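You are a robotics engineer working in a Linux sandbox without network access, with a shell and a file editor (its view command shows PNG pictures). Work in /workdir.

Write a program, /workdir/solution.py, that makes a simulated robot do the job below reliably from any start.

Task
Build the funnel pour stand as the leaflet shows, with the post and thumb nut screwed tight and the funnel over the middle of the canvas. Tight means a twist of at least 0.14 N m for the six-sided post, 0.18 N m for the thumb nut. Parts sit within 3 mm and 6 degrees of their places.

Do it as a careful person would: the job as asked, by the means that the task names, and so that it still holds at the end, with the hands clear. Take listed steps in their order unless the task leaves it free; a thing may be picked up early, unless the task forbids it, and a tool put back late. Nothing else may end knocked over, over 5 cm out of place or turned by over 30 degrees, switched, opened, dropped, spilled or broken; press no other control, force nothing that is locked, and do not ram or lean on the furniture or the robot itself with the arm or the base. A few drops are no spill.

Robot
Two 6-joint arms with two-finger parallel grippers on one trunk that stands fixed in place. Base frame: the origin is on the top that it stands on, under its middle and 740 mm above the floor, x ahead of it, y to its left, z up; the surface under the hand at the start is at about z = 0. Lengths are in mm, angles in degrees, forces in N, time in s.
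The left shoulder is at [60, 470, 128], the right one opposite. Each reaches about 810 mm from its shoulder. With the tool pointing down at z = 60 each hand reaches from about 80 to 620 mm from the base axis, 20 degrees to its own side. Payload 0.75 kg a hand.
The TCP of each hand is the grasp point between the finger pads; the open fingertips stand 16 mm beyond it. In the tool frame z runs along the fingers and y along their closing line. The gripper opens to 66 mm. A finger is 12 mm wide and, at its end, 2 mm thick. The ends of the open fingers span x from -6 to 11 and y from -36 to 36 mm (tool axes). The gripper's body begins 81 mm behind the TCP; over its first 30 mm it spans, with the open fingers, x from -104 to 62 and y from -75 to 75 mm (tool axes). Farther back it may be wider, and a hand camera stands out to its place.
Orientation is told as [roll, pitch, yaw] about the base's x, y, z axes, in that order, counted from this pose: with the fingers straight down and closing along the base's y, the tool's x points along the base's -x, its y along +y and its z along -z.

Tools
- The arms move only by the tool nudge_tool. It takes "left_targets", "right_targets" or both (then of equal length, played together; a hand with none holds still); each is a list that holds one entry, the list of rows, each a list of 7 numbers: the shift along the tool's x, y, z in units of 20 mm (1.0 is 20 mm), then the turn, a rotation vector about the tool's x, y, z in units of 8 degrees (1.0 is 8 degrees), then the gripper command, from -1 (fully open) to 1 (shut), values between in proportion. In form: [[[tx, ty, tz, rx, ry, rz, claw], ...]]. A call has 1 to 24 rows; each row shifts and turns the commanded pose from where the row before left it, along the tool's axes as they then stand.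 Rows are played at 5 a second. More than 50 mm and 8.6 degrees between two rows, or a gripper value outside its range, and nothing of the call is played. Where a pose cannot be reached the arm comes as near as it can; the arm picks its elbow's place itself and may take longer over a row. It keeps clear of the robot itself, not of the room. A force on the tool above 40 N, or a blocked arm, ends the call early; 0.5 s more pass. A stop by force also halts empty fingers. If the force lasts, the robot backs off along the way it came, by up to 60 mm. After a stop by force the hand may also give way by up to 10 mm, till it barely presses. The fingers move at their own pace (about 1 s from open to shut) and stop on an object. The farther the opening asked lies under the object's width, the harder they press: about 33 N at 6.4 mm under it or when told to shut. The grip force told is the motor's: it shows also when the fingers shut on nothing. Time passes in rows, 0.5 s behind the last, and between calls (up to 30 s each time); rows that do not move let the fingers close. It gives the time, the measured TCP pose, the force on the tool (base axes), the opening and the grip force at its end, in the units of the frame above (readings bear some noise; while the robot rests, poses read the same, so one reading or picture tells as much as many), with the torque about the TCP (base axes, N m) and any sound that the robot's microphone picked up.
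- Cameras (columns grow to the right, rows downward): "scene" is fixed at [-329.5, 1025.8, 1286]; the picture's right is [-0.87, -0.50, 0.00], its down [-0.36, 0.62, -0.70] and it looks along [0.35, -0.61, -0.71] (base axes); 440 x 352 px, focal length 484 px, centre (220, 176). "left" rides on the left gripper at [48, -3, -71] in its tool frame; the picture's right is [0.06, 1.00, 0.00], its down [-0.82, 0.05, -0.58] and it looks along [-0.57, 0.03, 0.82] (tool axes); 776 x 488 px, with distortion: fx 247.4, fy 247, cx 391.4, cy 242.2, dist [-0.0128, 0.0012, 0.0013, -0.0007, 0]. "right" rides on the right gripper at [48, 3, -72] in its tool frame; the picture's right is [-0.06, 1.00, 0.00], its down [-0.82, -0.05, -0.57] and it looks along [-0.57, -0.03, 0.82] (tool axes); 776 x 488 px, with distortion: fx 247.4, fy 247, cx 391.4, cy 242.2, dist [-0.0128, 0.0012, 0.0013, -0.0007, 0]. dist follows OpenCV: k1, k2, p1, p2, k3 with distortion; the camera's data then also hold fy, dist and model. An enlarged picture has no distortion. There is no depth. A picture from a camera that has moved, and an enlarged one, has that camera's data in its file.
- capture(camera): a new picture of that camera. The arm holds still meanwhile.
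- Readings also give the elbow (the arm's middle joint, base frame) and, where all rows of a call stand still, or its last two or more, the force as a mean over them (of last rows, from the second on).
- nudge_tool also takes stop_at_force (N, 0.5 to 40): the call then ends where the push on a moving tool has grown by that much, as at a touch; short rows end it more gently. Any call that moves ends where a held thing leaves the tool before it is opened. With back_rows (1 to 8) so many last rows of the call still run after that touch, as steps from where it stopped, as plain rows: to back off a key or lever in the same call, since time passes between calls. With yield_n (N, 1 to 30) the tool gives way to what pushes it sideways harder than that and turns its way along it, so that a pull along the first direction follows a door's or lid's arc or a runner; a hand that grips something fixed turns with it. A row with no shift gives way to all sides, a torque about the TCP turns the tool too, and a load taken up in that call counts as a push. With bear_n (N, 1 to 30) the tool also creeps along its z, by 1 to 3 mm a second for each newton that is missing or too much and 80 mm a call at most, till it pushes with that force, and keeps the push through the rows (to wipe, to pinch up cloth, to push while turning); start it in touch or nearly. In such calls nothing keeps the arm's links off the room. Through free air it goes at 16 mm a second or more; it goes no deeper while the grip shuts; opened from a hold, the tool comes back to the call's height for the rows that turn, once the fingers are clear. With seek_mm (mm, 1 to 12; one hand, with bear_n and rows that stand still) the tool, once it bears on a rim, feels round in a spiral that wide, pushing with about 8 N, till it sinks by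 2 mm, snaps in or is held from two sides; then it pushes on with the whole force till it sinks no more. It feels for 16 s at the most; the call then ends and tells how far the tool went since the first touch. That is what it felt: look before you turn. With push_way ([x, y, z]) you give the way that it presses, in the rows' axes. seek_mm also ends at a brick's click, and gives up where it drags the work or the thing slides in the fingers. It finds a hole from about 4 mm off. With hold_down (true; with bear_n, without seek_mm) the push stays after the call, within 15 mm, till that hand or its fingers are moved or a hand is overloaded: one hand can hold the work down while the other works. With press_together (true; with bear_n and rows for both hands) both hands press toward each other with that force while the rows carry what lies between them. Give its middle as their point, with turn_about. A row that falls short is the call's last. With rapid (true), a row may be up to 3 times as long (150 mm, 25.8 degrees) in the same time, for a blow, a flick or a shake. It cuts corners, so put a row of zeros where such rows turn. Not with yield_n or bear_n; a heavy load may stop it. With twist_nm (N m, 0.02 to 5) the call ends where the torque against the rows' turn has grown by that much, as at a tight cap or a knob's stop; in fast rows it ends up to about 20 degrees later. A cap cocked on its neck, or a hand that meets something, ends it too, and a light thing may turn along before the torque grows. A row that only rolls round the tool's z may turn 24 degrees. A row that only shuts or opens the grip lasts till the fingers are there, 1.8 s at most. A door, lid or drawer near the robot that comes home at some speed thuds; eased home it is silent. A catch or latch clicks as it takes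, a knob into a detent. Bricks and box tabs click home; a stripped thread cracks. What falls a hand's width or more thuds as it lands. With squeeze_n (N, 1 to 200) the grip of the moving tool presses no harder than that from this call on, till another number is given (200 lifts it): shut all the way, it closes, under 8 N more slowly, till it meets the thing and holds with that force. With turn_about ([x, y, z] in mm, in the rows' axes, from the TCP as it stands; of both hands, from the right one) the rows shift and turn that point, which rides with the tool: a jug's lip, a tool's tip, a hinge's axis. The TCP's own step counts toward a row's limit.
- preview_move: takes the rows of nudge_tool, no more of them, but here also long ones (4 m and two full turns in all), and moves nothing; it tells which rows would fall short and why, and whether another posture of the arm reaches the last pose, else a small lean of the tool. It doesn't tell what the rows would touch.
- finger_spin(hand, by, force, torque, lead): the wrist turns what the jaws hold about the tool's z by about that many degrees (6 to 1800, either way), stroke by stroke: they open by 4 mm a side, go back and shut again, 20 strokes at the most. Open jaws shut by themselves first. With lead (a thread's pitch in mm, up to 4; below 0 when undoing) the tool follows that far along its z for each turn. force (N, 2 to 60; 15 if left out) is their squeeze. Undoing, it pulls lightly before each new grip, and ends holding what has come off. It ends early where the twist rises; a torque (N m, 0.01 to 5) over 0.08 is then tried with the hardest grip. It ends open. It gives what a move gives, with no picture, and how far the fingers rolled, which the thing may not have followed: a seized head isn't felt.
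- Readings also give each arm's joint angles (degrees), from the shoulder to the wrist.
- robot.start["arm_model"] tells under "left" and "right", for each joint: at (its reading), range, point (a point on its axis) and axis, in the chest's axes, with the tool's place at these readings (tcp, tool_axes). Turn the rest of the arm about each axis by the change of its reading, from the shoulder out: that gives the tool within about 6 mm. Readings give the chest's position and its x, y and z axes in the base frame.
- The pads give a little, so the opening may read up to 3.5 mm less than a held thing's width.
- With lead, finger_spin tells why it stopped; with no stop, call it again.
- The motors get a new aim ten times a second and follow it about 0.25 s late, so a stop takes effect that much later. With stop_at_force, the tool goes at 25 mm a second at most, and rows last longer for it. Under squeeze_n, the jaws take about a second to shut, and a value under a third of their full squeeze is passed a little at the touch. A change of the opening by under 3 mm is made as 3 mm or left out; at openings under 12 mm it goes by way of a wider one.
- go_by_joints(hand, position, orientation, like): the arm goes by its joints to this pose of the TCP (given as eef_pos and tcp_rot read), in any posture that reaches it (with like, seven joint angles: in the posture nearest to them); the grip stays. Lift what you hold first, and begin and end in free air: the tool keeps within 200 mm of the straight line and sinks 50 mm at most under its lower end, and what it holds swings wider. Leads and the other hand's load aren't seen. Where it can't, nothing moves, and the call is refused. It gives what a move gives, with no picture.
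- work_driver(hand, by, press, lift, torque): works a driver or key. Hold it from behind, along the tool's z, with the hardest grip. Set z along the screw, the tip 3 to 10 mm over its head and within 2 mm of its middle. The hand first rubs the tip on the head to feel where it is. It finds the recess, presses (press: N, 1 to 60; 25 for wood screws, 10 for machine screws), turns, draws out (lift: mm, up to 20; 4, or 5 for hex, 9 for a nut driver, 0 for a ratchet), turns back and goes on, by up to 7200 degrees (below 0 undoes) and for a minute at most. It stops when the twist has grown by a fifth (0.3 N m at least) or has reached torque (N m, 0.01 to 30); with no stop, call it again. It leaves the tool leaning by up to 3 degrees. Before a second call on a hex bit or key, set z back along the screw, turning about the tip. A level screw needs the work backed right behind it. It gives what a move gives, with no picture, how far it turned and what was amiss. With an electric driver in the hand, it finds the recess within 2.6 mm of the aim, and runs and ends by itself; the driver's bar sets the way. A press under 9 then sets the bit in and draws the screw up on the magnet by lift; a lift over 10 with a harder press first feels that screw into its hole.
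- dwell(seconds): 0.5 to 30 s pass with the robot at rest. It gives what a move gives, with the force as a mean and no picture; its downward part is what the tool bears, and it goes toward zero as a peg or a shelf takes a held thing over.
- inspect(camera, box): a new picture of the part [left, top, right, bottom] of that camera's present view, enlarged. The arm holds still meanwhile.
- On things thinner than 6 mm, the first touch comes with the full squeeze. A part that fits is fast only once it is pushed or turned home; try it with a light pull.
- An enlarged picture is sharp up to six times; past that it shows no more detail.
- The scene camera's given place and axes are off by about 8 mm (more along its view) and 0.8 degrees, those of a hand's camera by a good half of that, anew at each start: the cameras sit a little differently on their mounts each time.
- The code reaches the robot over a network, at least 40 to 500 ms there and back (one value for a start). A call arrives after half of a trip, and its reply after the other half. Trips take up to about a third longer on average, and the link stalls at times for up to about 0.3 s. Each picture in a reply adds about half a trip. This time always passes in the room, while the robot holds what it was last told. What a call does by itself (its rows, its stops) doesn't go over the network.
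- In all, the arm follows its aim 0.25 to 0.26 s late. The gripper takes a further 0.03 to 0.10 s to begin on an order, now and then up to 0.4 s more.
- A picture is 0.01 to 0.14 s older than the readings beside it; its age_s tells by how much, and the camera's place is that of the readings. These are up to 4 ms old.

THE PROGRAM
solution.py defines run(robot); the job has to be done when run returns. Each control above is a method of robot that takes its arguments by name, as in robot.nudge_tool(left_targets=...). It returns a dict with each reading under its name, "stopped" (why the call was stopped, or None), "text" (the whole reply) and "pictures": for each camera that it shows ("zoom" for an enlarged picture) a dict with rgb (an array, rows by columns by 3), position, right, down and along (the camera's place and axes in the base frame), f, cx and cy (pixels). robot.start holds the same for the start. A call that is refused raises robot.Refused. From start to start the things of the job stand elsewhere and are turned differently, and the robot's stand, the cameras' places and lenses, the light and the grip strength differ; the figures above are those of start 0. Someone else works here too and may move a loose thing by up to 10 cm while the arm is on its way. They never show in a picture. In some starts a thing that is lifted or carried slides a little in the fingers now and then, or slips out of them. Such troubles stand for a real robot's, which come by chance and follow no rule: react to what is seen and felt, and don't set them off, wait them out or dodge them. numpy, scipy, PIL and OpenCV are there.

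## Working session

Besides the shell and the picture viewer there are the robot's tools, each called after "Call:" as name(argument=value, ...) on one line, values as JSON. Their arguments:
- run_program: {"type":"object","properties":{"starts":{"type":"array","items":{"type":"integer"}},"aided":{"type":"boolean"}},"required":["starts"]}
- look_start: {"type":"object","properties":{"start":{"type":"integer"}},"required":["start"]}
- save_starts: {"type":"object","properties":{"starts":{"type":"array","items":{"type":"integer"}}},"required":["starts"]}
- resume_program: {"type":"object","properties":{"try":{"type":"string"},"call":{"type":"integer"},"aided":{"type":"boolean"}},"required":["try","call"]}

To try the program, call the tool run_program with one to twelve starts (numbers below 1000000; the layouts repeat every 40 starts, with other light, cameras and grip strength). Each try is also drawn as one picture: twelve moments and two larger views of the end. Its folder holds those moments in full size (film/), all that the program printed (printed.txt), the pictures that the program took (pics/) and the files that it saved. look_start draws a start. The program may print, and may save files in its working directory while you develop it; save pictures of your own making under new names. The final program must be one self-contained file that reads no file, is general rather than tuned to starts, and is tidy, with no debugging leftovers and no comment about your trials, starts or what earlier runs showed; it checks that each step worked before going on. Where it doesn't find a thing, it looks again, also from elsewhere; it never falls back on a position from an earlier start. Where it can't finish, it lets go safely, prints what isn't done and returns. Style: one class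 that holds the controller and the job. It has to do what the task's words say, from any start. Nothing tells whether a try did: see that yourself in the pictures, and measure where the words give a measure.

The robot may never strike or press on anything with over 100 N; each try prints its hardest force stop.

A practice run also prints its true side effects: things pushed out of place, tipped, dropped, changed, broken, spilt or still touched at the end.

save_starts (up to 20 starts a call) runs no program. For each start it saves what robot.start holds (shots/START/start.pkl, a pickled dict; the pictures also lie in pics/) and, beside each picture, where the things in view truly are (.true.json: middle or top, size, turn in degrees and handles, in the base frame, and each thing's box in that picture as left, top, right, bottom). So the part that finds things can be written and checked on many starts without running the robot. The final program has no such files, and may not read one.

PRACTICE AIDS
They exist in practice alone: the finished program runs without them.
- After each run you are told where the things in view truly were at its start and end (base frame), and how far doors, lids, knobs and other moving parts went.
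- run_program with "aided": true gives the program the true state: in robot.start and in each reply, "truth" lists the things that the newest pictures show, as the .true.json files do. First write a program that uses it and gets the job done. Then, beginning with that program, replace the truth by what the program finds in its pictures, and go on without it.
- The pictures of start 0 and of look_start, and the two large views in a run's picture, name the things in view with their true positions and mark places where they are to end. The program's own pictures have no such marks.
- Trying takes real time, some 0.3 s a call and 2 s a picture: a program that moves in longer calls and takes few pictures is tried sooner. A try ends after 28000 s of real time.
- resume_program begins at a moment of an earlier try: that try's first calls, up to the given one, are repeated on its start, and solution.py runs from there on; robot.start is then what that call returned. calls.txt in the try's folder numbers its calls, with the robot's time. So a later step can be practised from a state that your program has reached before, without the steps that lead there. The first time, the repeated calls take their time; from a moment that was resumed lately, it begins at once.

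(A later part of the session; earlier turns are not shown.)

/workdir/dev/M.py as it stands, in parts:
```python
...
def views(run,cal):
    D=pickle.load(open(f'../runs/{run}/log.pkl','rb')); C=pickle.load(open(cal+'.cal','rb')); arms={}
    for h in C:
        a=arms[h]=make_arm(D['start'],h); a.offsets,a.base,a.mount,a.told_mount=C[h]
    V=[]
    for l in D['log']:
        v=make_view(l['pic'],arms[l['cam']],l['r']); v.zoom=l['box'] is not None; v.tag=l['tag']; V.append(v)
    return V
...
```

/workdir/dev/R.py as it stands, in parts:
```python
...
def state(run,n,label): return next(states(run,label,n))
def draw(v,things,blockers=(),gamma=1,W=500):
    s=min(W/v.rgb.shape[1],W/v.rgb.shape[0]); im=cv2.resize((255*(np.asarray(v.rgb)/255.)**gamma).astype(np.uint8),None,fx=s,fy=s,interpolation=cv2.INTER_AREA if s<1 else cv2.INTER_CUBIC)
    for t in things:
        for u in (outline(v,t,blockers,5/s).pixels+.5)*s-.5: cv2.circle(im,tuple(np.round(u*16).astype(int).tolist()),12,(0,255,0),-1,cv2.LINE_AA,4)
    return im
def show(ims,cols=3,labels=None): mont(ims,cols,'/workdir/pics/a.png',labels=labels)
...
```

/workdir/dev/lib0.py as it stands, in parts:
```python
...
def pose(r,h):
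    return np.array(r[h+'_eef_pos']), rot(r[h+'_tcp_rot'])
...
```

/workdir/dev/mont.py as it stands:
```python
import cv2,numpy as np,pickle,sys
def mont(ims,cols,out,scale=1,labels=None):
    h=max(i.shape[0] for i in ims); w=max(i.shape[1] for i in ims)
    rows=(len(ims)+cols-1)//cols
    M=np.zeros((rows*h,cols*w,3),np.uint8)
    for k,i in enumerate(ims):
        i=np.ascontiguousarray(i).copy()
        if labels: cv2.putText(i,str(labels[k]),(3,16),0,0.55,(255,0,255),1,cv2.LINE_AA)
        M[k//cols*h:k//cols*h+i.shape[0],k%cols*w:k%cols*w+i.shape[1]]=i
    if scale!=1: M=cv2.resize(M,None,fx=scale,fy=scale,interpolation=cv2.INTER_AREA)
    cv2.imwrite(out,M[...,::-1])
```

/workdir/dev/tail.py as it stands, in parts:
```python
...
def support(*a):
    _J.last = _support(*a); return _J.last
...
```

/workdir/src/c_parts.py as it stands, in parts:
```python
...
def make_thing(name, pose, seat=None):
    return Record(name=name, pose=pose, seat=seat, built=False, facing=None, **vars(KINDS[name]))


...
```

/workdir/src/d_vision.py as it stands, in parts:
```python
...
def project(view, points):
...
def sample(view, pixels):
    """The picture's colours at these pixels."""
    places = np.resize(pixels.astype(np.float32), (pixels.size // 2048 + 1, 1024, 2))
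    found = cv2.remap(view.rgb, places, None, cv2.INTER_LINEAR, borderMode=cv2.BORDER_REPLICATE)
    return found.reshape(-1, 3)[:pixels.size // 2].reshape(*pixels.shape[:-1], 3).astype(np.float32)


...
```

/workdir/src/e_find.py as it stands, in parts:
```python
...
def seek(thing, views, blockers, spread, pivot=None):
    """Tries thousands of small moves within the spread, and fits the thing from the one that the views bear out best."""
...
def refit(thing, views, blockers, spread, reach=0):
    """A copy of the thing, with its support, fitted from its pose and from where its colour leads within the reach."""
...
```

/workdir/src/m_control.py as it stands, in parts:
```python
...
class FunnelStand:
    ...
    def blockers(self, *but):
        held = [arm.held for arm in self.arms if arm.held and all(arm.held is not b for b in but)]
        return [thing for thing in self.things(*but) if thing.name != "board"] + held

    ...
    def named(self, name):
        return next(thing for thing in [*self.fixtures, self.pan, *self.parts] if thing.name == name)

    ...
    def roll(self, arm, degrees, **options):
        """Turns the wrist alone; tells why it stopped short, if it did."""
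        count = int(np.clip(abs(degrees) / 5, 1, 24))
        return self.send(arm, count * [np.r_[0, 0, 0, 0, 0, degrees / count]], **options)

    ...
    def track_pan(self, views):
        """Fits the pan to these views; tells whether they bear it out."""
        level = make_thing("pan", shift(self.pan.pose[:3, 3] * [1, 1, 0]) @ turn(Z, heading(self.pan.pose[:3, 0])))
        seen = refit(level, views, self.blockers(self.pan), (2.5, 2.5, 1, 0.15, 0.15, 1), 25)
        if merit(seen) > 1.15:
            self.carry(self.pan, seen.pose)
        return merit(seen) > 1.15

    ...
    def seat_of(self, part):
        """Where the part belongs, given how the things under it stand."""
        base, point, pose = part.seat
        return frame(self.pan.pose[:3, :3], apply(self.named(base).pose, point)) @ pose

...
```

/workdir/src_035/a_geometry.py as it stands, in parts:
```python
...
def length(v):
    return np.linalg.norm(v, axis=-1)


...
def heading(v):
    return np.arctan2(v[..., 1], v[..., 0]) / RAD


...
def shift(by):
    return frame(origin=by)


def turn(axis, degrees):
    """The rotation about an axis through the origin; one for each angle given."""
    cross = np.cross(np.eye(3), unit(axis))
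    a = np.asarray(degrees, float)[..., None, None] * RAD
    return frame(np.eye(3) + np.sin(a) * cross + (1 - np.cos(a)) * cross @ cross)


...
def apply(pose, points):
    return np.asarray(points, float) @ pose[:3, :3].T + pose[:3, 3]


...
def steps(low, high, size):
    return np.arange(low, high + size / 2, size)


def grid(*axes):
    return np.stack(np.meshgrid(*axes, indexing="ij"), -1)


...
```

View /workdir/pics/a.png

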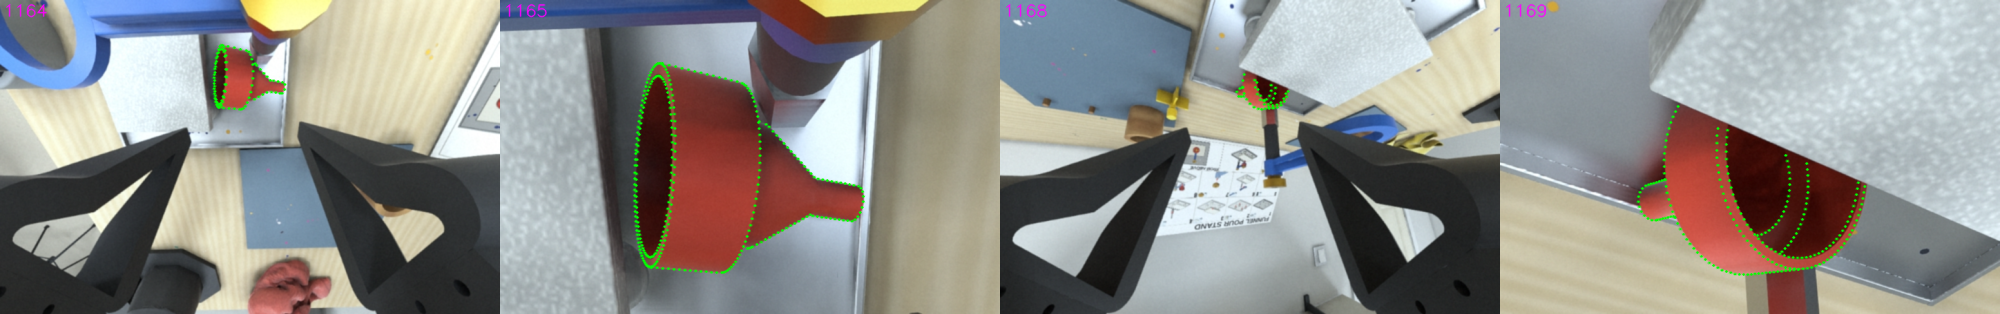

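```bash
cd /workdir; grep -h "gauge canvas" runs/03[3-8]_start*/out.txt | awk '{print $NF}' | sort -n | awk '{a[NR]=$1} END{print NR; for(i=1;i<=12;i++) printf "%s ", a[i]; print "..."; print a[int(NR/4)],a[int(NR/2)],a[NR]}'; grep -h "find canvas" runs/03[3-8]_start*/out.txt | cut -c1-80 | awk '{print}' | head -70; cat dev/c.py | head -5; cat dev/ev.py
```

```text
121
0.65 0.67 0.67 0.68 0.68 0.70 0.70 0.71 0.71 0.71 0.71 0.71 ...
0.74 0.78 0.87
#57     find canvas [275.  293.3  41.9] t0 h87 0.79/0.75 
#280    find canvas [274.6 293.3  41.6] t0 h87 0.82/0.89 
#314    find canvas [289.2  24.4  39.1] t0 h95 0.68/0.32 
#57     find canvas [341.3 235.5  41.8] t0 h82 0.80/0.73 
#296    find canvas [340.8 236.6  41.3] t0 h82 0.84/0.88 
#332    find canvas [298.1  10.9  39.4] t0 h92 0.76/0.33 
#57     find canvas [328.8 222.1  42. ] t0 h90 0.81/0.73 
#306    find canvas [328.7 222.3  41. ] t0 h90 0.75/0.78 
#340    find canvas [186.3 -14.7  39.7] t0 h-102 0.63/0.26 
#57     find canvas [277.7 174.7  41.1] t0 h90 0.86/0.83 
#309    find canvas [277.5 174.7  41. ] t0 h90 0.82/0.89 
#341    find canvas [175.4 -53.3  39. ] t1 h-94 0.63/0.26 
#57     find canvas [270.4 221.8  41.7] t0 h92 0.84/0.83 
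#293    find canvas [270.7 220.8  41.4] t0 h92 0.68/0.69 
#322    find canvas [263.5   4.4  39.9] t4 h180 0.46/0.19 
#57     find canvas [317.9 271.7  41.5] t0 h94 0.84/0.74 
#305    find canvas [317.9 271.7  42.1] t0 h94 0.80/0.88 
#343    find canvas [177.7 -16.4  40. ] t0 h-92 0.65/0.29 
#57     find canvas [321.4 324.   42. ] t0 h90 0.79/0.73 
#331    find canvas [321.6 324.2  42. ] t0 h90 0.80/0.89 
#367    find canvas [151.7  26.6  39.4] t0 h-86 0.71/0.24 
#57     find canvas [327.7 276.5  41.8] t0 h96 0.81/0.87 
#278    find canvas [327.3 277.2  41.7] t0 h96 0.79/0.86 
#308    find canvas [188.2  -7.   40.2] t0 h-97 0.69/0.30 
#57     find canvas [328.5 228.5  41.5] t0 h90 0.82/0.78 
#297    find canvas [328.6 228.5  41.3] t0 h90 0.84/0.91 
#326    find canvas [300.9 -13.8  38.8] t0 h89 0.66/0.45 
#57     find canvas [270.7 278.3  41.6] t0 h91 0.87/0.81 
#279    find canvas [270.5 280.4  40.8] t0 h89 0.79/0.88 
#313    find canvas [285.7  18.   38.5] t0 h104 0.75/0.39 
#57     find canvas [335.1 274.4  41.6] t0 h87 0.84/0.80 
#309    find canvas [335.  274.2  42.4] t0 h87 0.77/0.84 
#346    find canvas [171.1  -7.8  40.3] t0 h-98 0.58/0.28 
#57     find canvas [272.7 277.   42. ] t0 h90 0.76/0.74 
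#302    find canvas [272.4 276.5  41.2] t0 h90 0.72/0.80 
#332    find canvas [199.8  15.1  38.6] t1 h-110 0.72/0.27 
#57     find canvas [275.1 277.2  41.9] t0 h90 0.78/0.78 
#310    find canvas [274.9 277.3  41.5] t0 h90 0.81/0.92 
#346    find canvas [298.2  15.4  38.5] t0 h98 0.69/0.40 
#57     find canvas [286.9 221.6  41.9] t0 h94 0.86/0.76 
#283    find canvas [286.4 221.5  41.7] t0 h94 0.84/0.88 
#318    find canvas [176.5 -22.1  39.7] t0 h-96 0.70/0.20 
#57     find canvas [330.9 331.2  41.6] t0 h91 0.74/0.73 
#300    find canvas [330.6 331.4  40.9] t0 h91 0.79/0.87 
#330    find canvas [225.4  50.7  39. ] t0 h-177 0.69/0.16 
#57     find canvas [281.7 271.6  41.3] t0 h90 0.81/0.84 
#328    find canvas [281.5 271.3  41.3] t0 h90 0.77/0.90 
#364    find canvas [165.6 -10.6  40.4] t0 h-94 0.65/0.24 
#57     find canvas [280.4 216.9  42.2] t0 h90 0.80/0.69 
#319    find canvas [280.3 218.1  41.5] t0 h90 0.78/0.82 
#354    find canvas [185.5 -18.7  39.2] t0 h-98 0.64/0.29 
#57     find canvas [286.5 219.3  42.4] t0 h94 0.81/0.66 
#289    find canvas [286.2 219.2  42.2] t0 h94 0.83/0.85 
#323    find canvas [186.5 -16.2  40.7] t0 h-103 0.64/0.24 
#454    find canvas [340.5  -5.3  37.8] t0 h55 0.76/0.60 
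#500      find canvas [290.1  -0.8  39.2] t0 h89 0.68/0.40 
#57     find canvas [319.6 327.1  41.6] t0 h90 0.85/0.79 
#381    find canvas [319.1 327.   42.3] t0 h90 0.79/0.86 
#414    find canvas [149.3  24.8  39.3] t0 h-85 0.69/0.19 
#581    find canvas [149.8  19.8  38.2] t0 h-85 0.75/0.33 
#734    find canvas [149.8  19.9  38.4] t0 h-85 0.77/0.35 
#838    find canvas [148.3  21.2  38.7] t0 h-85 0.83/0.23 
#1106   find canvas [150.9  21.5  38.1] t0 h-85 0.73/0.33 
#57     find canvas [331.5 299.8  41.6] t0 h84 0.88/0.82 
#499    find canvas [331.6 300.2  41.5] t0 h84 0.83/0.89 
#533    find canvas [175.1 -21.6  38.8] t0 h-92 0.72/0.23 
#707    find canvas [175.4 -26.1  38. ] t0 h-92 0.71/0.39 
#808    find canvas [174.1 -25.7  38.2] t0 h-93 0.66/0.42 
#907    find canvas [174.2 -25.7  37.4] t0 h-93 0.64/0.21 
#1148   find canvas [174.4 -26.   38.1] t0 h-93 0.71/0.39 
import sys,numpy as np
from R import *
run,lo,hi,h=sys.argv[1],int(sys.argv[2]),int(sys.argv[3]),sys.argv[4]
for n,name,kw,r in read_calls(run):
    if lo<=n<=hi and h+'_eef_pos' in r:
"""ev.py GLOB: end accuracy from the last truths (aided runs)"""
from R import *
import glob,os,sys
for run in sorted(map(os.path.basename,glob.glob('/workdir/runs/'+sys.argv[1]))):
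    T=truths(run); t=T[max(T)]
    try:
        c,f,d=(true_local(t,n) for n in('small canvas','pouring funnel','funnel divider'))
        txt=open('/workdir/runs/%s/out.txt'%run).read()
        print(run,'canvas',c[0],'%.0f'%c[1],'funnel',f[0],'f-c %.1f'%length(f[0]-c[0]),'ring %.0f'%true_local(t,'ring arm')[1],'div %.0f'%d[1],'nudges',txt.count('shove 15.0'),'pushes',txt.count('shove 0.0'),'drags',txt.count('shove 200'),'snug',[l.split(' T ')[1][:4] for l in txt.splitlines() if 'snug True' in l])
    except Exception as e: print(run,e)
```

```bash
cd /workdir/dev; cat > t2.py <<'E'
from R import *
import glob,os,re
sol.log=lambda *a:None
dice=np.random.default_rng(0)
for run in sorted(map(os.path.basename,glob.glob('/workdir/runs/03[358]_*')))[::2]:
    ns=[int(l[1:5]) for l in open('/workdir/runs/%s/out.txt'%run) if 'gauge canvas' in l]
    for n in (ns[0],ns[-1]):
        J,(a,k)=state(run,n,'track_pan'); views=a[0]; J.track_pan(views)
        c=J.named('canvas'); b=J.blockers(c); seat=J.seat_of(c)
        level=shift([*c.pose[:2,3],seat[2,3]])@turn(Z,heading(c.pose[:3,0]))
        good=refit(make_thing('canvas',level),views,b,(1.5,1.5,.5,.1,.1,1.5),7)
        out=[]
        for d,r in((4,3),(8,5),(12,8),(20,10),(30,20),(40,30)):
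            p=good.pose@turn(Z,dice.uniform(0,360)); p=shift(d*p[:3,0])@good.pose@turn(Z,r*dice.choice([-1,1]))
            s=refit(make_thing('canvas',p),views,b,(1.5,1.5,.5,.1,.1,1.5),7)
            out.append('%4.1f %.2f/%.2f'%(length((s.pose-good.pose)[:3,3]),*s.score))
        print(run,n,'%.2f/%.2f'%good.score,' | '.join(out))
E
python3 t2.py
```

```text
033_start44 318 0.77/0.03  0.0 0.77/0.03 | 15.2 0.60/0.22 | 15.2 0.60/0.22 | 26.6 0.48/0.30 | 31.4 0.18/0.04 | 35.5 0.16/0.03
033_start44 385 0.80/0.19  0.0 0.80/0.19 |  0.0 0.80/0.19 | 11.6 0.19/0.06 | 22.7 0.53/0.32 | 28.6 0.17/0.02 | 17.7 0.18/0.07
033_start46 344 0.71/0.06  0.0 0.71/0.06 | 10.8 0.49/0.08 | 14.0 0.48/0.04 | 29.6 0.44/0.23 | 28.7 0.21/0.04 | 34.6 0.17/0.02
033_start46 365 0.71/0.06  0.0 0.71/0.06 |  0.0 0.71/0.06 |  9.7 0.20/0.04 | 13.7 0.48/0.03 | 32.3 0.20/0.03 | 49.1 0.17/0.03
033_start48 326 0.74/0.02  8.8 0.65/0.00 |  0.0 0.74/0.02 | 13.9 0.21/0.01 | 20.8 0.19/0.01 | 26.4 0.47/0.45 | 39.6 0.18/0.00
033_start48 868 0.79/0.17  0.1 0.80/0.18 |  5.8 0.70/0.06 | 13.1 0.21/0.02 | 21.3 0.53/0.41 | 34.7 0.18/0.02 | 27.8 0.18/0.02
033_start50 371 0.67/0.08  0.0 0.66/0.08 | 18.4 0.50/0.22 | 18.4 0.47/0.20 | 14.1 0.43/0.12 | 18.4 0.50/0.22 | 34.5 0.14/0.02
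033_start50 402 0.76/0.24  0.1 0.76/0.24 | 16.3 0.51/0.24 |  5.3 0.23/0.04 | 12.7 0.15/0.02 | 17.1 0.16/0.02 | 39.9 0.15/0.02
035_start54 350 0.71/0.08  0.0 0.71/0.08 | 12.8 0.54/0.04 | 17.7 0.54/0.19 | 22.5 0.54/0.19 | 29.4 0.39/0.29 | 40.6 0.16/0.02
035_start54 906 0.82/0.34  0.1 0.83/0.34 |  7.0 0.57/0.22 |  8.4 0.61/0.47 |  7.5 0.27/0.19 | 27.4 0.20/0.01 | 36.0 0.17/0.02
035_start56 350 0.81/0.04  0.0 0.81/0.04 | 16.3 0.60/0.22 | 28.5 0.45/0.45 | 16.3 0.60/0.22 | 49.0 0.30/0.22 | 42.7 0.17/0.04
035_start56 883 0.79/0.46  0.5 0.80/0.46 |  0.2 0.80/0.46 |  1.2 0.42/0.33 | 21.7 0.35/0.18 | 10.6 0.20/0.06 | 36.1 0.16/0.05
035_start59 334 0.74/0.04  0.0 0.75/0.04 | 11.5 0.29/0.07 | 18.0 0.19/0.06 | 22.4 0.61/0.18 | 28.9 0.19/0.03 | 41.3 0.19/0.06
035_start59 914 0.79/0.32  0.0 0.79/0.32 |  0.0 0.79/0.32 |  0.0 0.79/0.32 | 13.8 0.55/0.16 | 29.3 0.19/0.04 | 46.7 0.21/-0.01
035_start61 358 0.83/0.06  0.0 0.83/0.06 | 24.1 0.17/0.03 |  0.0 0.83/0.06 | 18.2 0.64/0.09 | 33.4 0.24/0.04 | 45.5 0.19/0.04
035_start61 905 0.85/0.48  0.1 0.86/0.48 |  5.2 0.70/0.43 |  0.1 0.86/0.48 |  5.2 0.70/0.43 | 26.9 0.17/0.02 | 39.5 0.20/0.07
038_start63 418 0.74/0.05  0.0 0.74/0.05 |  0.0 0.74/0.05 | 18.9 0.51/0.15 | 29.2 0.44/0.32 | 28.0 0.17/0.03 | 43.8 0.16/0.00
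038_start63 1159 0.73/0.05  0.1 0.73/0.05 | 19.3 0.61/0.16 | 12.1 0.48/0.10 | 22.8 0.47/0.24 | 24.0 0.18/0.00 | 39.2 0.17/-0.03
038_start66 491 0.74/0.08  0.0 0.74/0.08 |  9.8 0.37/0.00 |  6.2 0.21/0.03 | 27.6 0.45/0.39 | 26.9 0.22/0.04 | 40.1 0.21/0.05
038_start66 1259 0.76/0.29  0.1 0.77/0.29 |  0.1 0.77/0.29 | 11.6 0.25/0.11 | 22.0 0.19/0.10 | 35.8 0.20/0.05 | 41.0 0.20/0.09
```

```bash
cd /workdir/dev; cat > t2.py <<'E'
from R import *
import glob,os,re,time
sol.log=lambda *a:None
dice=np.random.default_rng(0)
def roam(thing,views,b,rounds=3):
    best=None
    for _ in range(rounds):
        s=make_thing('canvas',(best or thing).pose)
        seek(s,views,b,(6,6,.3,.1,.1,4)); seek(s,views,b,(1.5,1.5,.5,.1,.1,1.5)); s.score=support(s,views,b)
        if best and s.score[0]<best.score[0]+.02: break
        best=s
    return best
t0=time.time();cnt=0
for run in sorted(map(os.path.basename,glob.glob('/workdir/runs/03[358]_*')))[::2]:
    ns=[int(l[1:5]) for l in open('/workdir/runs/%s/out.txt'%run) if 'gauge canvas' in l]
    for n in (ns[0],ns[-1]):
        J,(a,k)=state(run,n,'track_pan'); views=a[0]; J.track_pan(views)
        c=J.named('canvas'); b=J.blockers(c); seat=J.seat_of(c)
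        level=shift([*c.pose[:2,3],seat[2,3]])@turn(Z,heading(c.pose[:3,0]))
        good=refit(make_thing('canvas',level),views,b,(1.5,1.5,.5,.1,.1,1.5),7)
        out=[]
        for d,r in((0,0),(4,3),(8,5),(12,8),(20,10),(30,20),(40,30)):
            p=good.pose@turn(Z,dice.uniform(0,360)); p=shift(d*p[:3,0])@good.pose@turn(Z,r*dice.choice([-1,1]))
            s=roam(make_thing('canvas',p),views,b); cnt+=1
            out.append('%4.1f %.2f'%(length((s.pose-good.pose)[:3,3]),s.score[0]))
        print(run,n,'%.2f/%.2f'%good.score,' | '.join(out))
print((time.time()-t0)/cnt)
E
python3 t2.py
```

```text
033_start44 318 0.77/0.03  0.0 0.77 |  0.0 0.77 |  0.0 0.77 | 26.6 0.48 | 33.6 0.51 | 34.3 0.50 | 33.1 0.15
033_start44 385 0.80/0.19  0.0 0.80 |  0.0 0.80 |  0.2 0.81 |  0.1 0.80 |  0.1 0.81 | 44.6 0.17 | 39.2 0.15
033_start46 344 0.71/0.06  0.0 0.71 |  0.0 0.71 |  0.0 0.71 | 19.9 0.47 | 19.8 0.46 | 36.8 0.22 | 44.4 0.19
033_start46 365 0.71/0.06  0.0 0.71 |  0.0 0.71 |  0.0 0.71 | 20.5 0.50 | 31.5 0.53 | 58.1 0.20 | 49.5 0.20
033_start48 326 0.74/0.02  0.0 0.74 |  0.0 0.74 |  0.0 0.74 | 11.2 0.64 | 27.4 0.58 | 26.8 0.47 | 42.4 0.19
033_start48 868 0.79/0.17  0.2 0.81 |  0.2 0.81 |  0.2 0.81 | 21.3 0.54 |  0.2 0.81 | 36.0 0.17 | 27.1 0.31
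033_start50 371 0.67/0.08  0.0 0.66 |  0.0 0.67 |  0.0 0.66 | 18.4 0.50 | 21.4 0.50 | 26.4 0.23 | 30.5 0.15
033_start50 402 0.76/0.24  0.1 0.76 |  0.1 0.76 |  0.0 0.76 |  0.1 0.76 | 21.6 0.53 | 42.5 0.43 | 52.3 0.16
035_start54 350 0.71/0.08  0.0 0.71 |  0.0 0.71 |  0.1 0.71 | 24.2 0.56 | 33.0 0.52 | 29.1 0.18 | 36.8 0.18
035_start54 906 0.82/0.34  0.1 0.83 |  0.1 0.83 |  0.1 0.83 |  0.0 0.82 |  0.2 0.83 | 43.0 0.20 | 40.8 0.25
035_start56 350 0.81/0.04  0.0 0.81 |  0.0 0.81 | 16.3 0.60 | 29.5 0.49 | 16.3 0.61 | 31.5 0.44 | 27.0 0.20
035_start56 883 0.79/0.46  0.6 0.80 |  0.5 0.80 |  0.4 0.80 |  0.5 0.80 | 29.0 0.77 | 38.7 0.19 | 32.8 0.17
035_start59 334 0.74/0.04  0.0 0.75 |  0.0 0.75 |  0.0 0.75 | 12.3 0.60 | 28.5 0.51 | 40.5 0.15 | 45.5 0.19
035_start59 914 0.79/0.32  0.0 0.79 |  0.1 0.79 |  0.0 0.79 |  0.1 0.79 |  0.0 0.79 | 38.3 0.18 | 53.4 0.19
035_start61 358 0.83/0.06  0.0 0.83 |  0.0 0.83 |  0.0 0.83 | 19.9 0.62 | 35.2 0.46 | 35.5 0.45 | 38.7 0.19
035_start61 905 0.85/0.48  0.2 0.86 |  0.1 0.86 |  0.1 0.86 |  0.2 0.86 | 29.0 0.61 | 56.7 0.20 | 36.4 0.24
038_start63 418 0.74/0.05  0.0 0.74 |  0.0 0.74 |  0.0 0.74 |  0.0 0.74 | 33.9 0.50 | 37.2 0.21 | 55.3 0.15
038_start63 1159 0.73/0.05  0.0 0.73 |  0.0 0.73 |  0.0 0.73 | 24.2 0.58 | 19.9 0.52 | 23.1 0.17 | 33.8 0.18
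038_start66 491 0.74/0.08  0.0 0.74 |  0.0 0.74 |  0.0 0.74 | 15.3 0.62 | 33.9 0.49 | 27.6 0.45 | 25.1 0.19
038_start66 1259 0.76/0.29  0.1 0.77 |  0.1 0.77 |  0.1 0.77 |  0.0 0.77 |  5.4 0.63 | 52.9 0.22 | 61.5 0.38
0.3549513680594308
```

```bash
cd /workdir/dev; cat > t2.py <<'E'
from R import *
import glob,os,re,time
sol.log=lambda *a:None
dice=np.random.default_rng(0)
def trace_canvas(pose, view, K=5):
    spots, found = grid(steps(-125, 125, 1), steps(-100, 100, 1), [16])[:, :, 0], []
    for turned in pose @ turn(Z, steps(-40, 40, 1)):
        plan, score = sample(view, project(view, apply(turned, spots))), 1
        for axis, (half, span) in enumerate([(75, 100), (50, 150)]):
            slopes = ndimage.uniform_filter1d(np.gradient(plan, axis=axis), 20, 1 - axis)
            edges = ndimage.uniform_filter1d(np.minimum(length(slopes) / K, 1), span, 1 - axis)
            score = score * np.roll(edges, half, axis) * np.roll(edges, -half, axis)
        score=score[75:-75,50:-50]
        found.append((score.max(), turned @ shift(spots[75:-75,50:-50].reshape(-1, 3)[score.argmax()] * [1, 1, 0])))
    return max(found, key=lambda pair: pair[0])
t0=time.time();cnt=0
for run in sorted(map(os.path.basename,glob.glob('/workdir/runs/03[358]_*')))[::2]:
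    ns=[int(l[1:5]) for l in open('/workdir/runs/%s/out.txt'%run) if 'gauge canvas' in l]
    for n in (ns[0],ns[-1]):
        J,(a,k)=state(run,n,'track_pan'); views=a[0]; J.track_pan(views)
        c=J.named('canvas'); b=J.blockers(c); seat=J.seat_of(c)
        level=shift([*c.pose[:2,3],seat[2,3]])@turn(Z,heading(c.pose[:3,0]))
        good=refit(make_thing('canvas',level),views,b,(1.5,1.5,.5,.1,.1,1.5),7)
        out=[]
        for K,v in ((5,views[-1]),(10,views[-1]),(20,views[-1]),(5,views[0]),(10,views[0])):
            d,r=20,10
            p=good.pose@turn(Z,dice.uniform(0,360)); p=shift(d*p[:3,0])@good.pose@turn(Z,r*dice.choice([-1,1]))
            s,p=trace_canvas(p,v,K); cnt+=1
            out.append('%4.1f %.2f'%(length((p-good.pose)[:3,3]),s))
        print(run,n,len(views),'%.2f/%.2f'%good.score,' | '.join(out))
print((time.time()-t0)/cnt)
E
python3 t2.py
```

```text
033_start44 318 2 0.77/0.03  1.0 0.99 |  0.4 0.80 |  0.1 0.55 |  0.4 0.93 |  0.5 0.69
033_start44 385 2 0.80/0.19  0.5 0.93 |  0.6 0.85 |  0.3 0.59 |  2.5 0.90 |  0.6 0.71
033_start46 344 2 0.71/0.06  0.1 0.76 |  0.4 0.49 |  0.1 0.30 |  0.6 0.81 |  0.2 0.51
033_start46 365 2 0.71/0.06  0.0 0.80 |  0.3 0.49 |  0.4 0.26 |  0.4 0.81 |  0.4 0.53
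033_start48 326 2 0.74/0.02  0.7 0.86 |  0.2 0.65 |  0.5 0.23 |  0.7 0.55 |  0.2 0.24
033_start48 868 2 0.79/0.17  5.5 0.57 |  0.7 0.39 |  0.3 0.26 | 16.2 0.71 | 16.7 0.42
033_start50 371 2 0.67/0.08  0.2 0.87 |  0.6 0.58 |  0.3 0.28 |  0.6 0.88 |  0.3 0.64
033_start50 402 2 0.76/0.24  0.7 0.93 |  0.7 0.79 |  1.0 0.60 |  1.4 0.90 |  0.1 0.76
035_start54 350 2 0.71/0.08  0.6 0.89 |  0.3 0.71 |  0.6 0.43 |  0.9 0.86 |  0.2 0.62
035_start54 906 2 0.82/0.34 24.8 0.84 | 23.0 0.71 | 22.9 0.53 | 22.6 0.90 | 23.0 0.75
035_start56 350 2 0.81/0.04  0.2 1.00 |  0.4 0.93 |  0.3 0.69 |  0.0 0.97 |  0.3 0.71
035_start56 883 2 0.79/0.46 28.5 0.81 | 28.8 0.65 |  0.6 0.47 | 29.4 0.85 | 27.1 0.71
035_start59 334 2 0.74/0.04  0.2 0.97 |  0.2 0.79 |  0.2 0.52 |  0.4 0.89 |  0.1 0.63
035_start59 914 2 0.79/0.32 40.6 0.61 |  0.8 0.50 |  0.2 0.44 |  1.7 0.57 |  1.0 0.48
035_start61 358 2 0.83/0.06  0.6 0.96 |  0.4 0.77 |  0.4 0.58 |  1.0 0.94 |  0.8 0.74
035_start61 905 2 0.85/0.48 26.9 0.53 |  0.0 0.37 |  0.6 0.32 | 26.3 0.50 |  0.3 0.37
038_start63 418 2 0.74/0.05  0.2 0.97 |  0.8 0.76 |  0.6 0.45 |  0.6 0.84 |  0.2 0.59
038_start63 1159 2 0.73/0.05  0.5 0.92 |  0.7 0.73 |  0.3 0.42 |  0.7 0.87 |  0.6 0.56
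038_start66 491 2 0.74/0.08  0.6 0.95 |  0.3 0.68 |  0.4 0.28 |  1.0 0.92 |  0.4 0.67
038_start66 1259 2 0.76/0.29  0.3 0.49 |  0.7 0.39 |  0.8 0.26 |  2.5 0.52 |  0.7 0.37
0.5729771137237549
```

```bash
cd /workdir/dev; cat > t2.py <<'E'
from R import *
import glob,os,re,time
sol.log=lambda *a:None
dice=np.random.default_rng(0)
def trace_canvas(pose, view, K=5, P=2):
    spots, found = grid(steps(-125, 125, 1), steps(-100, 100, 1), [16])[:, :, 0], []
    for turned in pose @ turn(Z, steps(-40, 40, 1)):
        plan = sample(view, project(view, apply(turned, spots)))
        slopes = np.gradient(plan, axis=(0, 1))
        score = ndimage.uniform_filter(np.minimum(abs(slopes[0] * slopes[1]).mean(-1), 2), (150, 100)) ** P
        for axis, (half, span) in enumerate([(75, 100), (50, 150)]):
            edges = length(ndimage.uniform_filter1d(slopes[axis], 20, 1 - axis))
            edges = ndimage.uniform_filter1d(np.minimum(edges, K), span, 1 - axis)
            score = score * np.roll(edges, half, axis) * np.roll(edges, -half, axis)/K/K
        score=score[75:-75,50:-50]
        found.append((score.max(), turned @ shift(spots[75:-75,50:-50].reshape(-1, 3)[score.argmax()] * [1, 1, 0])))
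    return max(found, key=lambda pair: pair[0])
t0=time.time();cnt=0
for run in sorted(map(os.path.basename,glob.glob('/workdir/runs/03[358]_*'))):
    ns=[int(l[1:5]) for l in open('/workdir/runs/%s/out.txt'%run) if 'gauge canvas' in l]
    for n in (ns[0],ns[-1]):
        J,(a,k)=state(run,n,'track_pan'); views=a[0]; J.track_pan(views)
        c=J.named('canvas'); b=J.blockers(c); seat=J.seat_of(c)
        level=shift([*c.pose[:2,3],seat[2,3]])@turn(Z,heading(c.pose[:3,0]))
        good=refit(make_thing('canvas',level),views,b,(1.5,1.5,.5,.1,.1,1.5),7)
        out=[]
        for K,P,v in ((12,2,views[-1]),(12,4,views[-1]),(12,2,views[0]),(12,4,views[0])):
            d,r=20,10
            p=good.pose@turn(Z,dice.uniform(0,360)); p=shift(d*p[:3,0])@good.pose@turn(Z,r*dice.choice([-1,1]))
            s,p=trace_canvas(p,v,K,P); cnt+=1
            out.append('%4.1f %5.2f'%(length((p-good.pose)[:3,3]),s))
        print(run,n,len(views),'%.2f/%.2f'%good.score,' | '.join(out))
print((time.time()-t0)/cnt)
E
python3 t2.py
```

```text
033_start44 318 2 0.77/0.03  0.2  2.08 |  0.4  5.94 |  0.1  0.81 |  0.4  1.11
033_start44 385 2 0.80/0.19  0.8  2.01 |  0.5  4.94 |  0.6  0.88 |  1.1  1.15
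033_start45 336 2 0.79/0.00  0.6  2.45 |  0.6  7.78 |  0.1  1.02 |  0.4  1.96
033_start45 896 2 0.76/0.21  4.9  0.95 |  4.7  2.45 |  4.3  0.76 |  5.1  1.46
033_start46 344 2 0.71/0.06  0.3  1.25 |  0.6  3.55 |  0.4  0.86 |  0.4  1.68
033_start46 365 2 0.71/0.06  0.7  1.21 |  0.2  3.55 |  0.5  0.86 |  0.7  1.58
033_start47 345 2 0.80/0.06  0.2  2.49 |  0.7  7.70 |  0.7  1.35 |  0.7  2.79
033_start47 861 2 0.83/0.10 34.6  0.78 | 34.5  1.80 |  2.0  0.44 | 31.9  0.88
033_start48 326 2 0.74/0.02  0.3  1.65 |  0.6  4.60 |  0.7  0.41 |  0.4  0.84
033_start48 868 2 0.79/0.17  0.3  0.99 |  0.1  2.74 | 16.4  0.71 | 17.1  1.50
033_start49 347 2 0.80/0.08  0.6  2.31 |  0.3  6.50 |  0.6  1.17 |  0.7  1.96
033_start49 1088 2 0.80/0.37 35.6  0.88 | 35.8  2.41 | 35.8  0.59 | 34.1  1.09
033_start50 371 2 0.67/0.08  0.6  1.33 |  0.0  3.29 |  0.2  0.80 |  0.0  1.20
033_start50 402 2 0.76/0.24  1.0  1.74 |  0.4  4.20 |  0.3  0.93 |  0.7  1.28
033_start51 312 2 0.82/0.05  0.3  2.19 |  0.4  6.32 |  0.3  1.39 |  0.4  2.96
033_start51 989 2 0.79/0.36  0.8  1.44 |  0.2  3.47 |  0.2  1.25 |  0.4  2.51
035_start54 350 2 0.71/0.08  0.1  1.78 |  0.6  4.74 |  0.2  0.82 |  0.2  1.19
035_start54 906 2 0.82/0.34 23.1  1.66 | 23.3  4.04 | 22.6  1.23 | 23.2  2.23
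035_start55 336 2 0.81/0.04  0.4  2.78 |  0.2  8.18 |  0.8  1.52 |  0.9  2.84
035_start55 986 2 0.75/0.19  1.4  2.55 |  0.6  7.77 |  1.6  0.78 |  1.5  0.86
035_start56 350 2 0.81/0.04  0.4  2.69 |  0.6  8.33 |  0.8  1.02 |  0.1  1.85
035_start56 883 2 0.79/0.46 28.5  1.53 | 29.2  4.04 | 26.9  1.23 | 27.3  2.44
035_start57 322 2 0.73/0.03  0.8  2.10 |  0.9  6.05 |  0.4  0.58 |  0.3  0.79
035_start57 990 2 0.82/0.33  0.4  1.59 |  0.5  3.68 |  0.6  1.14 |  0.3  1.99
035_start59 334 2 0.74/0.04  0.4  2.20 |  0.4  6.55 |  0.2  0.88 |  0.7  1.41
035_start59 914 2 0.79/0.32  0.8  1.36 |  0.8  3.77 |  0.6  0.81 |  1.1  1.42
035_start60 368 2 0.78/0.05  0.2  2.28 |  0.2  6.85 |  0.7  1.25 |  0.5  2.46
035_start60 957 2 0.82/0.28  0.6  0.94 | 24.6  2.27 |  0.8  0.68 |  0.2  1.20
035_start61 358 2 0.83/0.06  0.8  2.09 |  0.9  5.97 |  1.1  1.56 |  0.3  3.51
035_start61 905 2 0.85/0.48  0.9  0.83 |  0.4  1.86 |  0.4  0.70 |  0.8  1.40
035_start62 327 2 0.82/0.05  0.7  2.36 |  0.6  7.05 |  0.6  1.33 |  0.3  3.18
035_start62 907 2 0.83/0.41  0.6  1.54 |  0.4  4.03 |  1.2  1.18 |  0.9  2.43
038_start63 418 2 0.74/0.05  0.6  2.18 |  0.6  6.71 |  0.4  0.86 |  0.3  1.50
038_start63 1159 2 0.73/0.05  0.2  1.61 |  0.8  3.70 |  0.8  0.88 |  0.3  1.84
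038_start65 537 2 0.71/0.06  0.5  2.09 |  0.5  6.34 |  0.2  1.05 |  0.3  2.42
038_start65 1161 2 0.68/0.10  0.2  1.67 |  0.5  4.38 |  0.2  0.84 |  0.3  1.78
038_start66 491 2 0.74/0.08  0.3  1.68 |  0.4  4.89 |  0.1  1.28 |  0.4  2.76
038_start66 1259 2 0.76/0.29  0.1  0.92 |  0.5  2.37 |  1.0  0.66 |  1.1  1.35
038_start67 381 2 0.77/0.06  0.3  1.85 |  1.0  5.24 |  0.4  0.92 |  0.4  1.51
038_start67 873 2 0.79/0.32  0.3  1.85 |  1.0  4.56 |  0.4  1.29 |  0.2  2.15
0.7047719612717629
```

```bash
cd /workdir/dev; cat > t1.py <<'E'
from R import *
sol.log=lambda *a:None
ims=[];labs=[]
for run,n in (('033_start45',896),('033_start47',861),('033_start49',1088),('035_start54',906),('035_start56',883),('035_start60',957),('033_start48',868),('038_start67',873)):
    J,(a,k)=state(run,n,'track_pan'); views=a[0]; J.track_pan(views)
    c=J.named('canvas'); b=J.blockers(c)
    ims.append(draw(views[-1],[c],b)); labs.append(run)
show(ims,4,labs)
E
python3 t1.py
```

```text
(no output)
```

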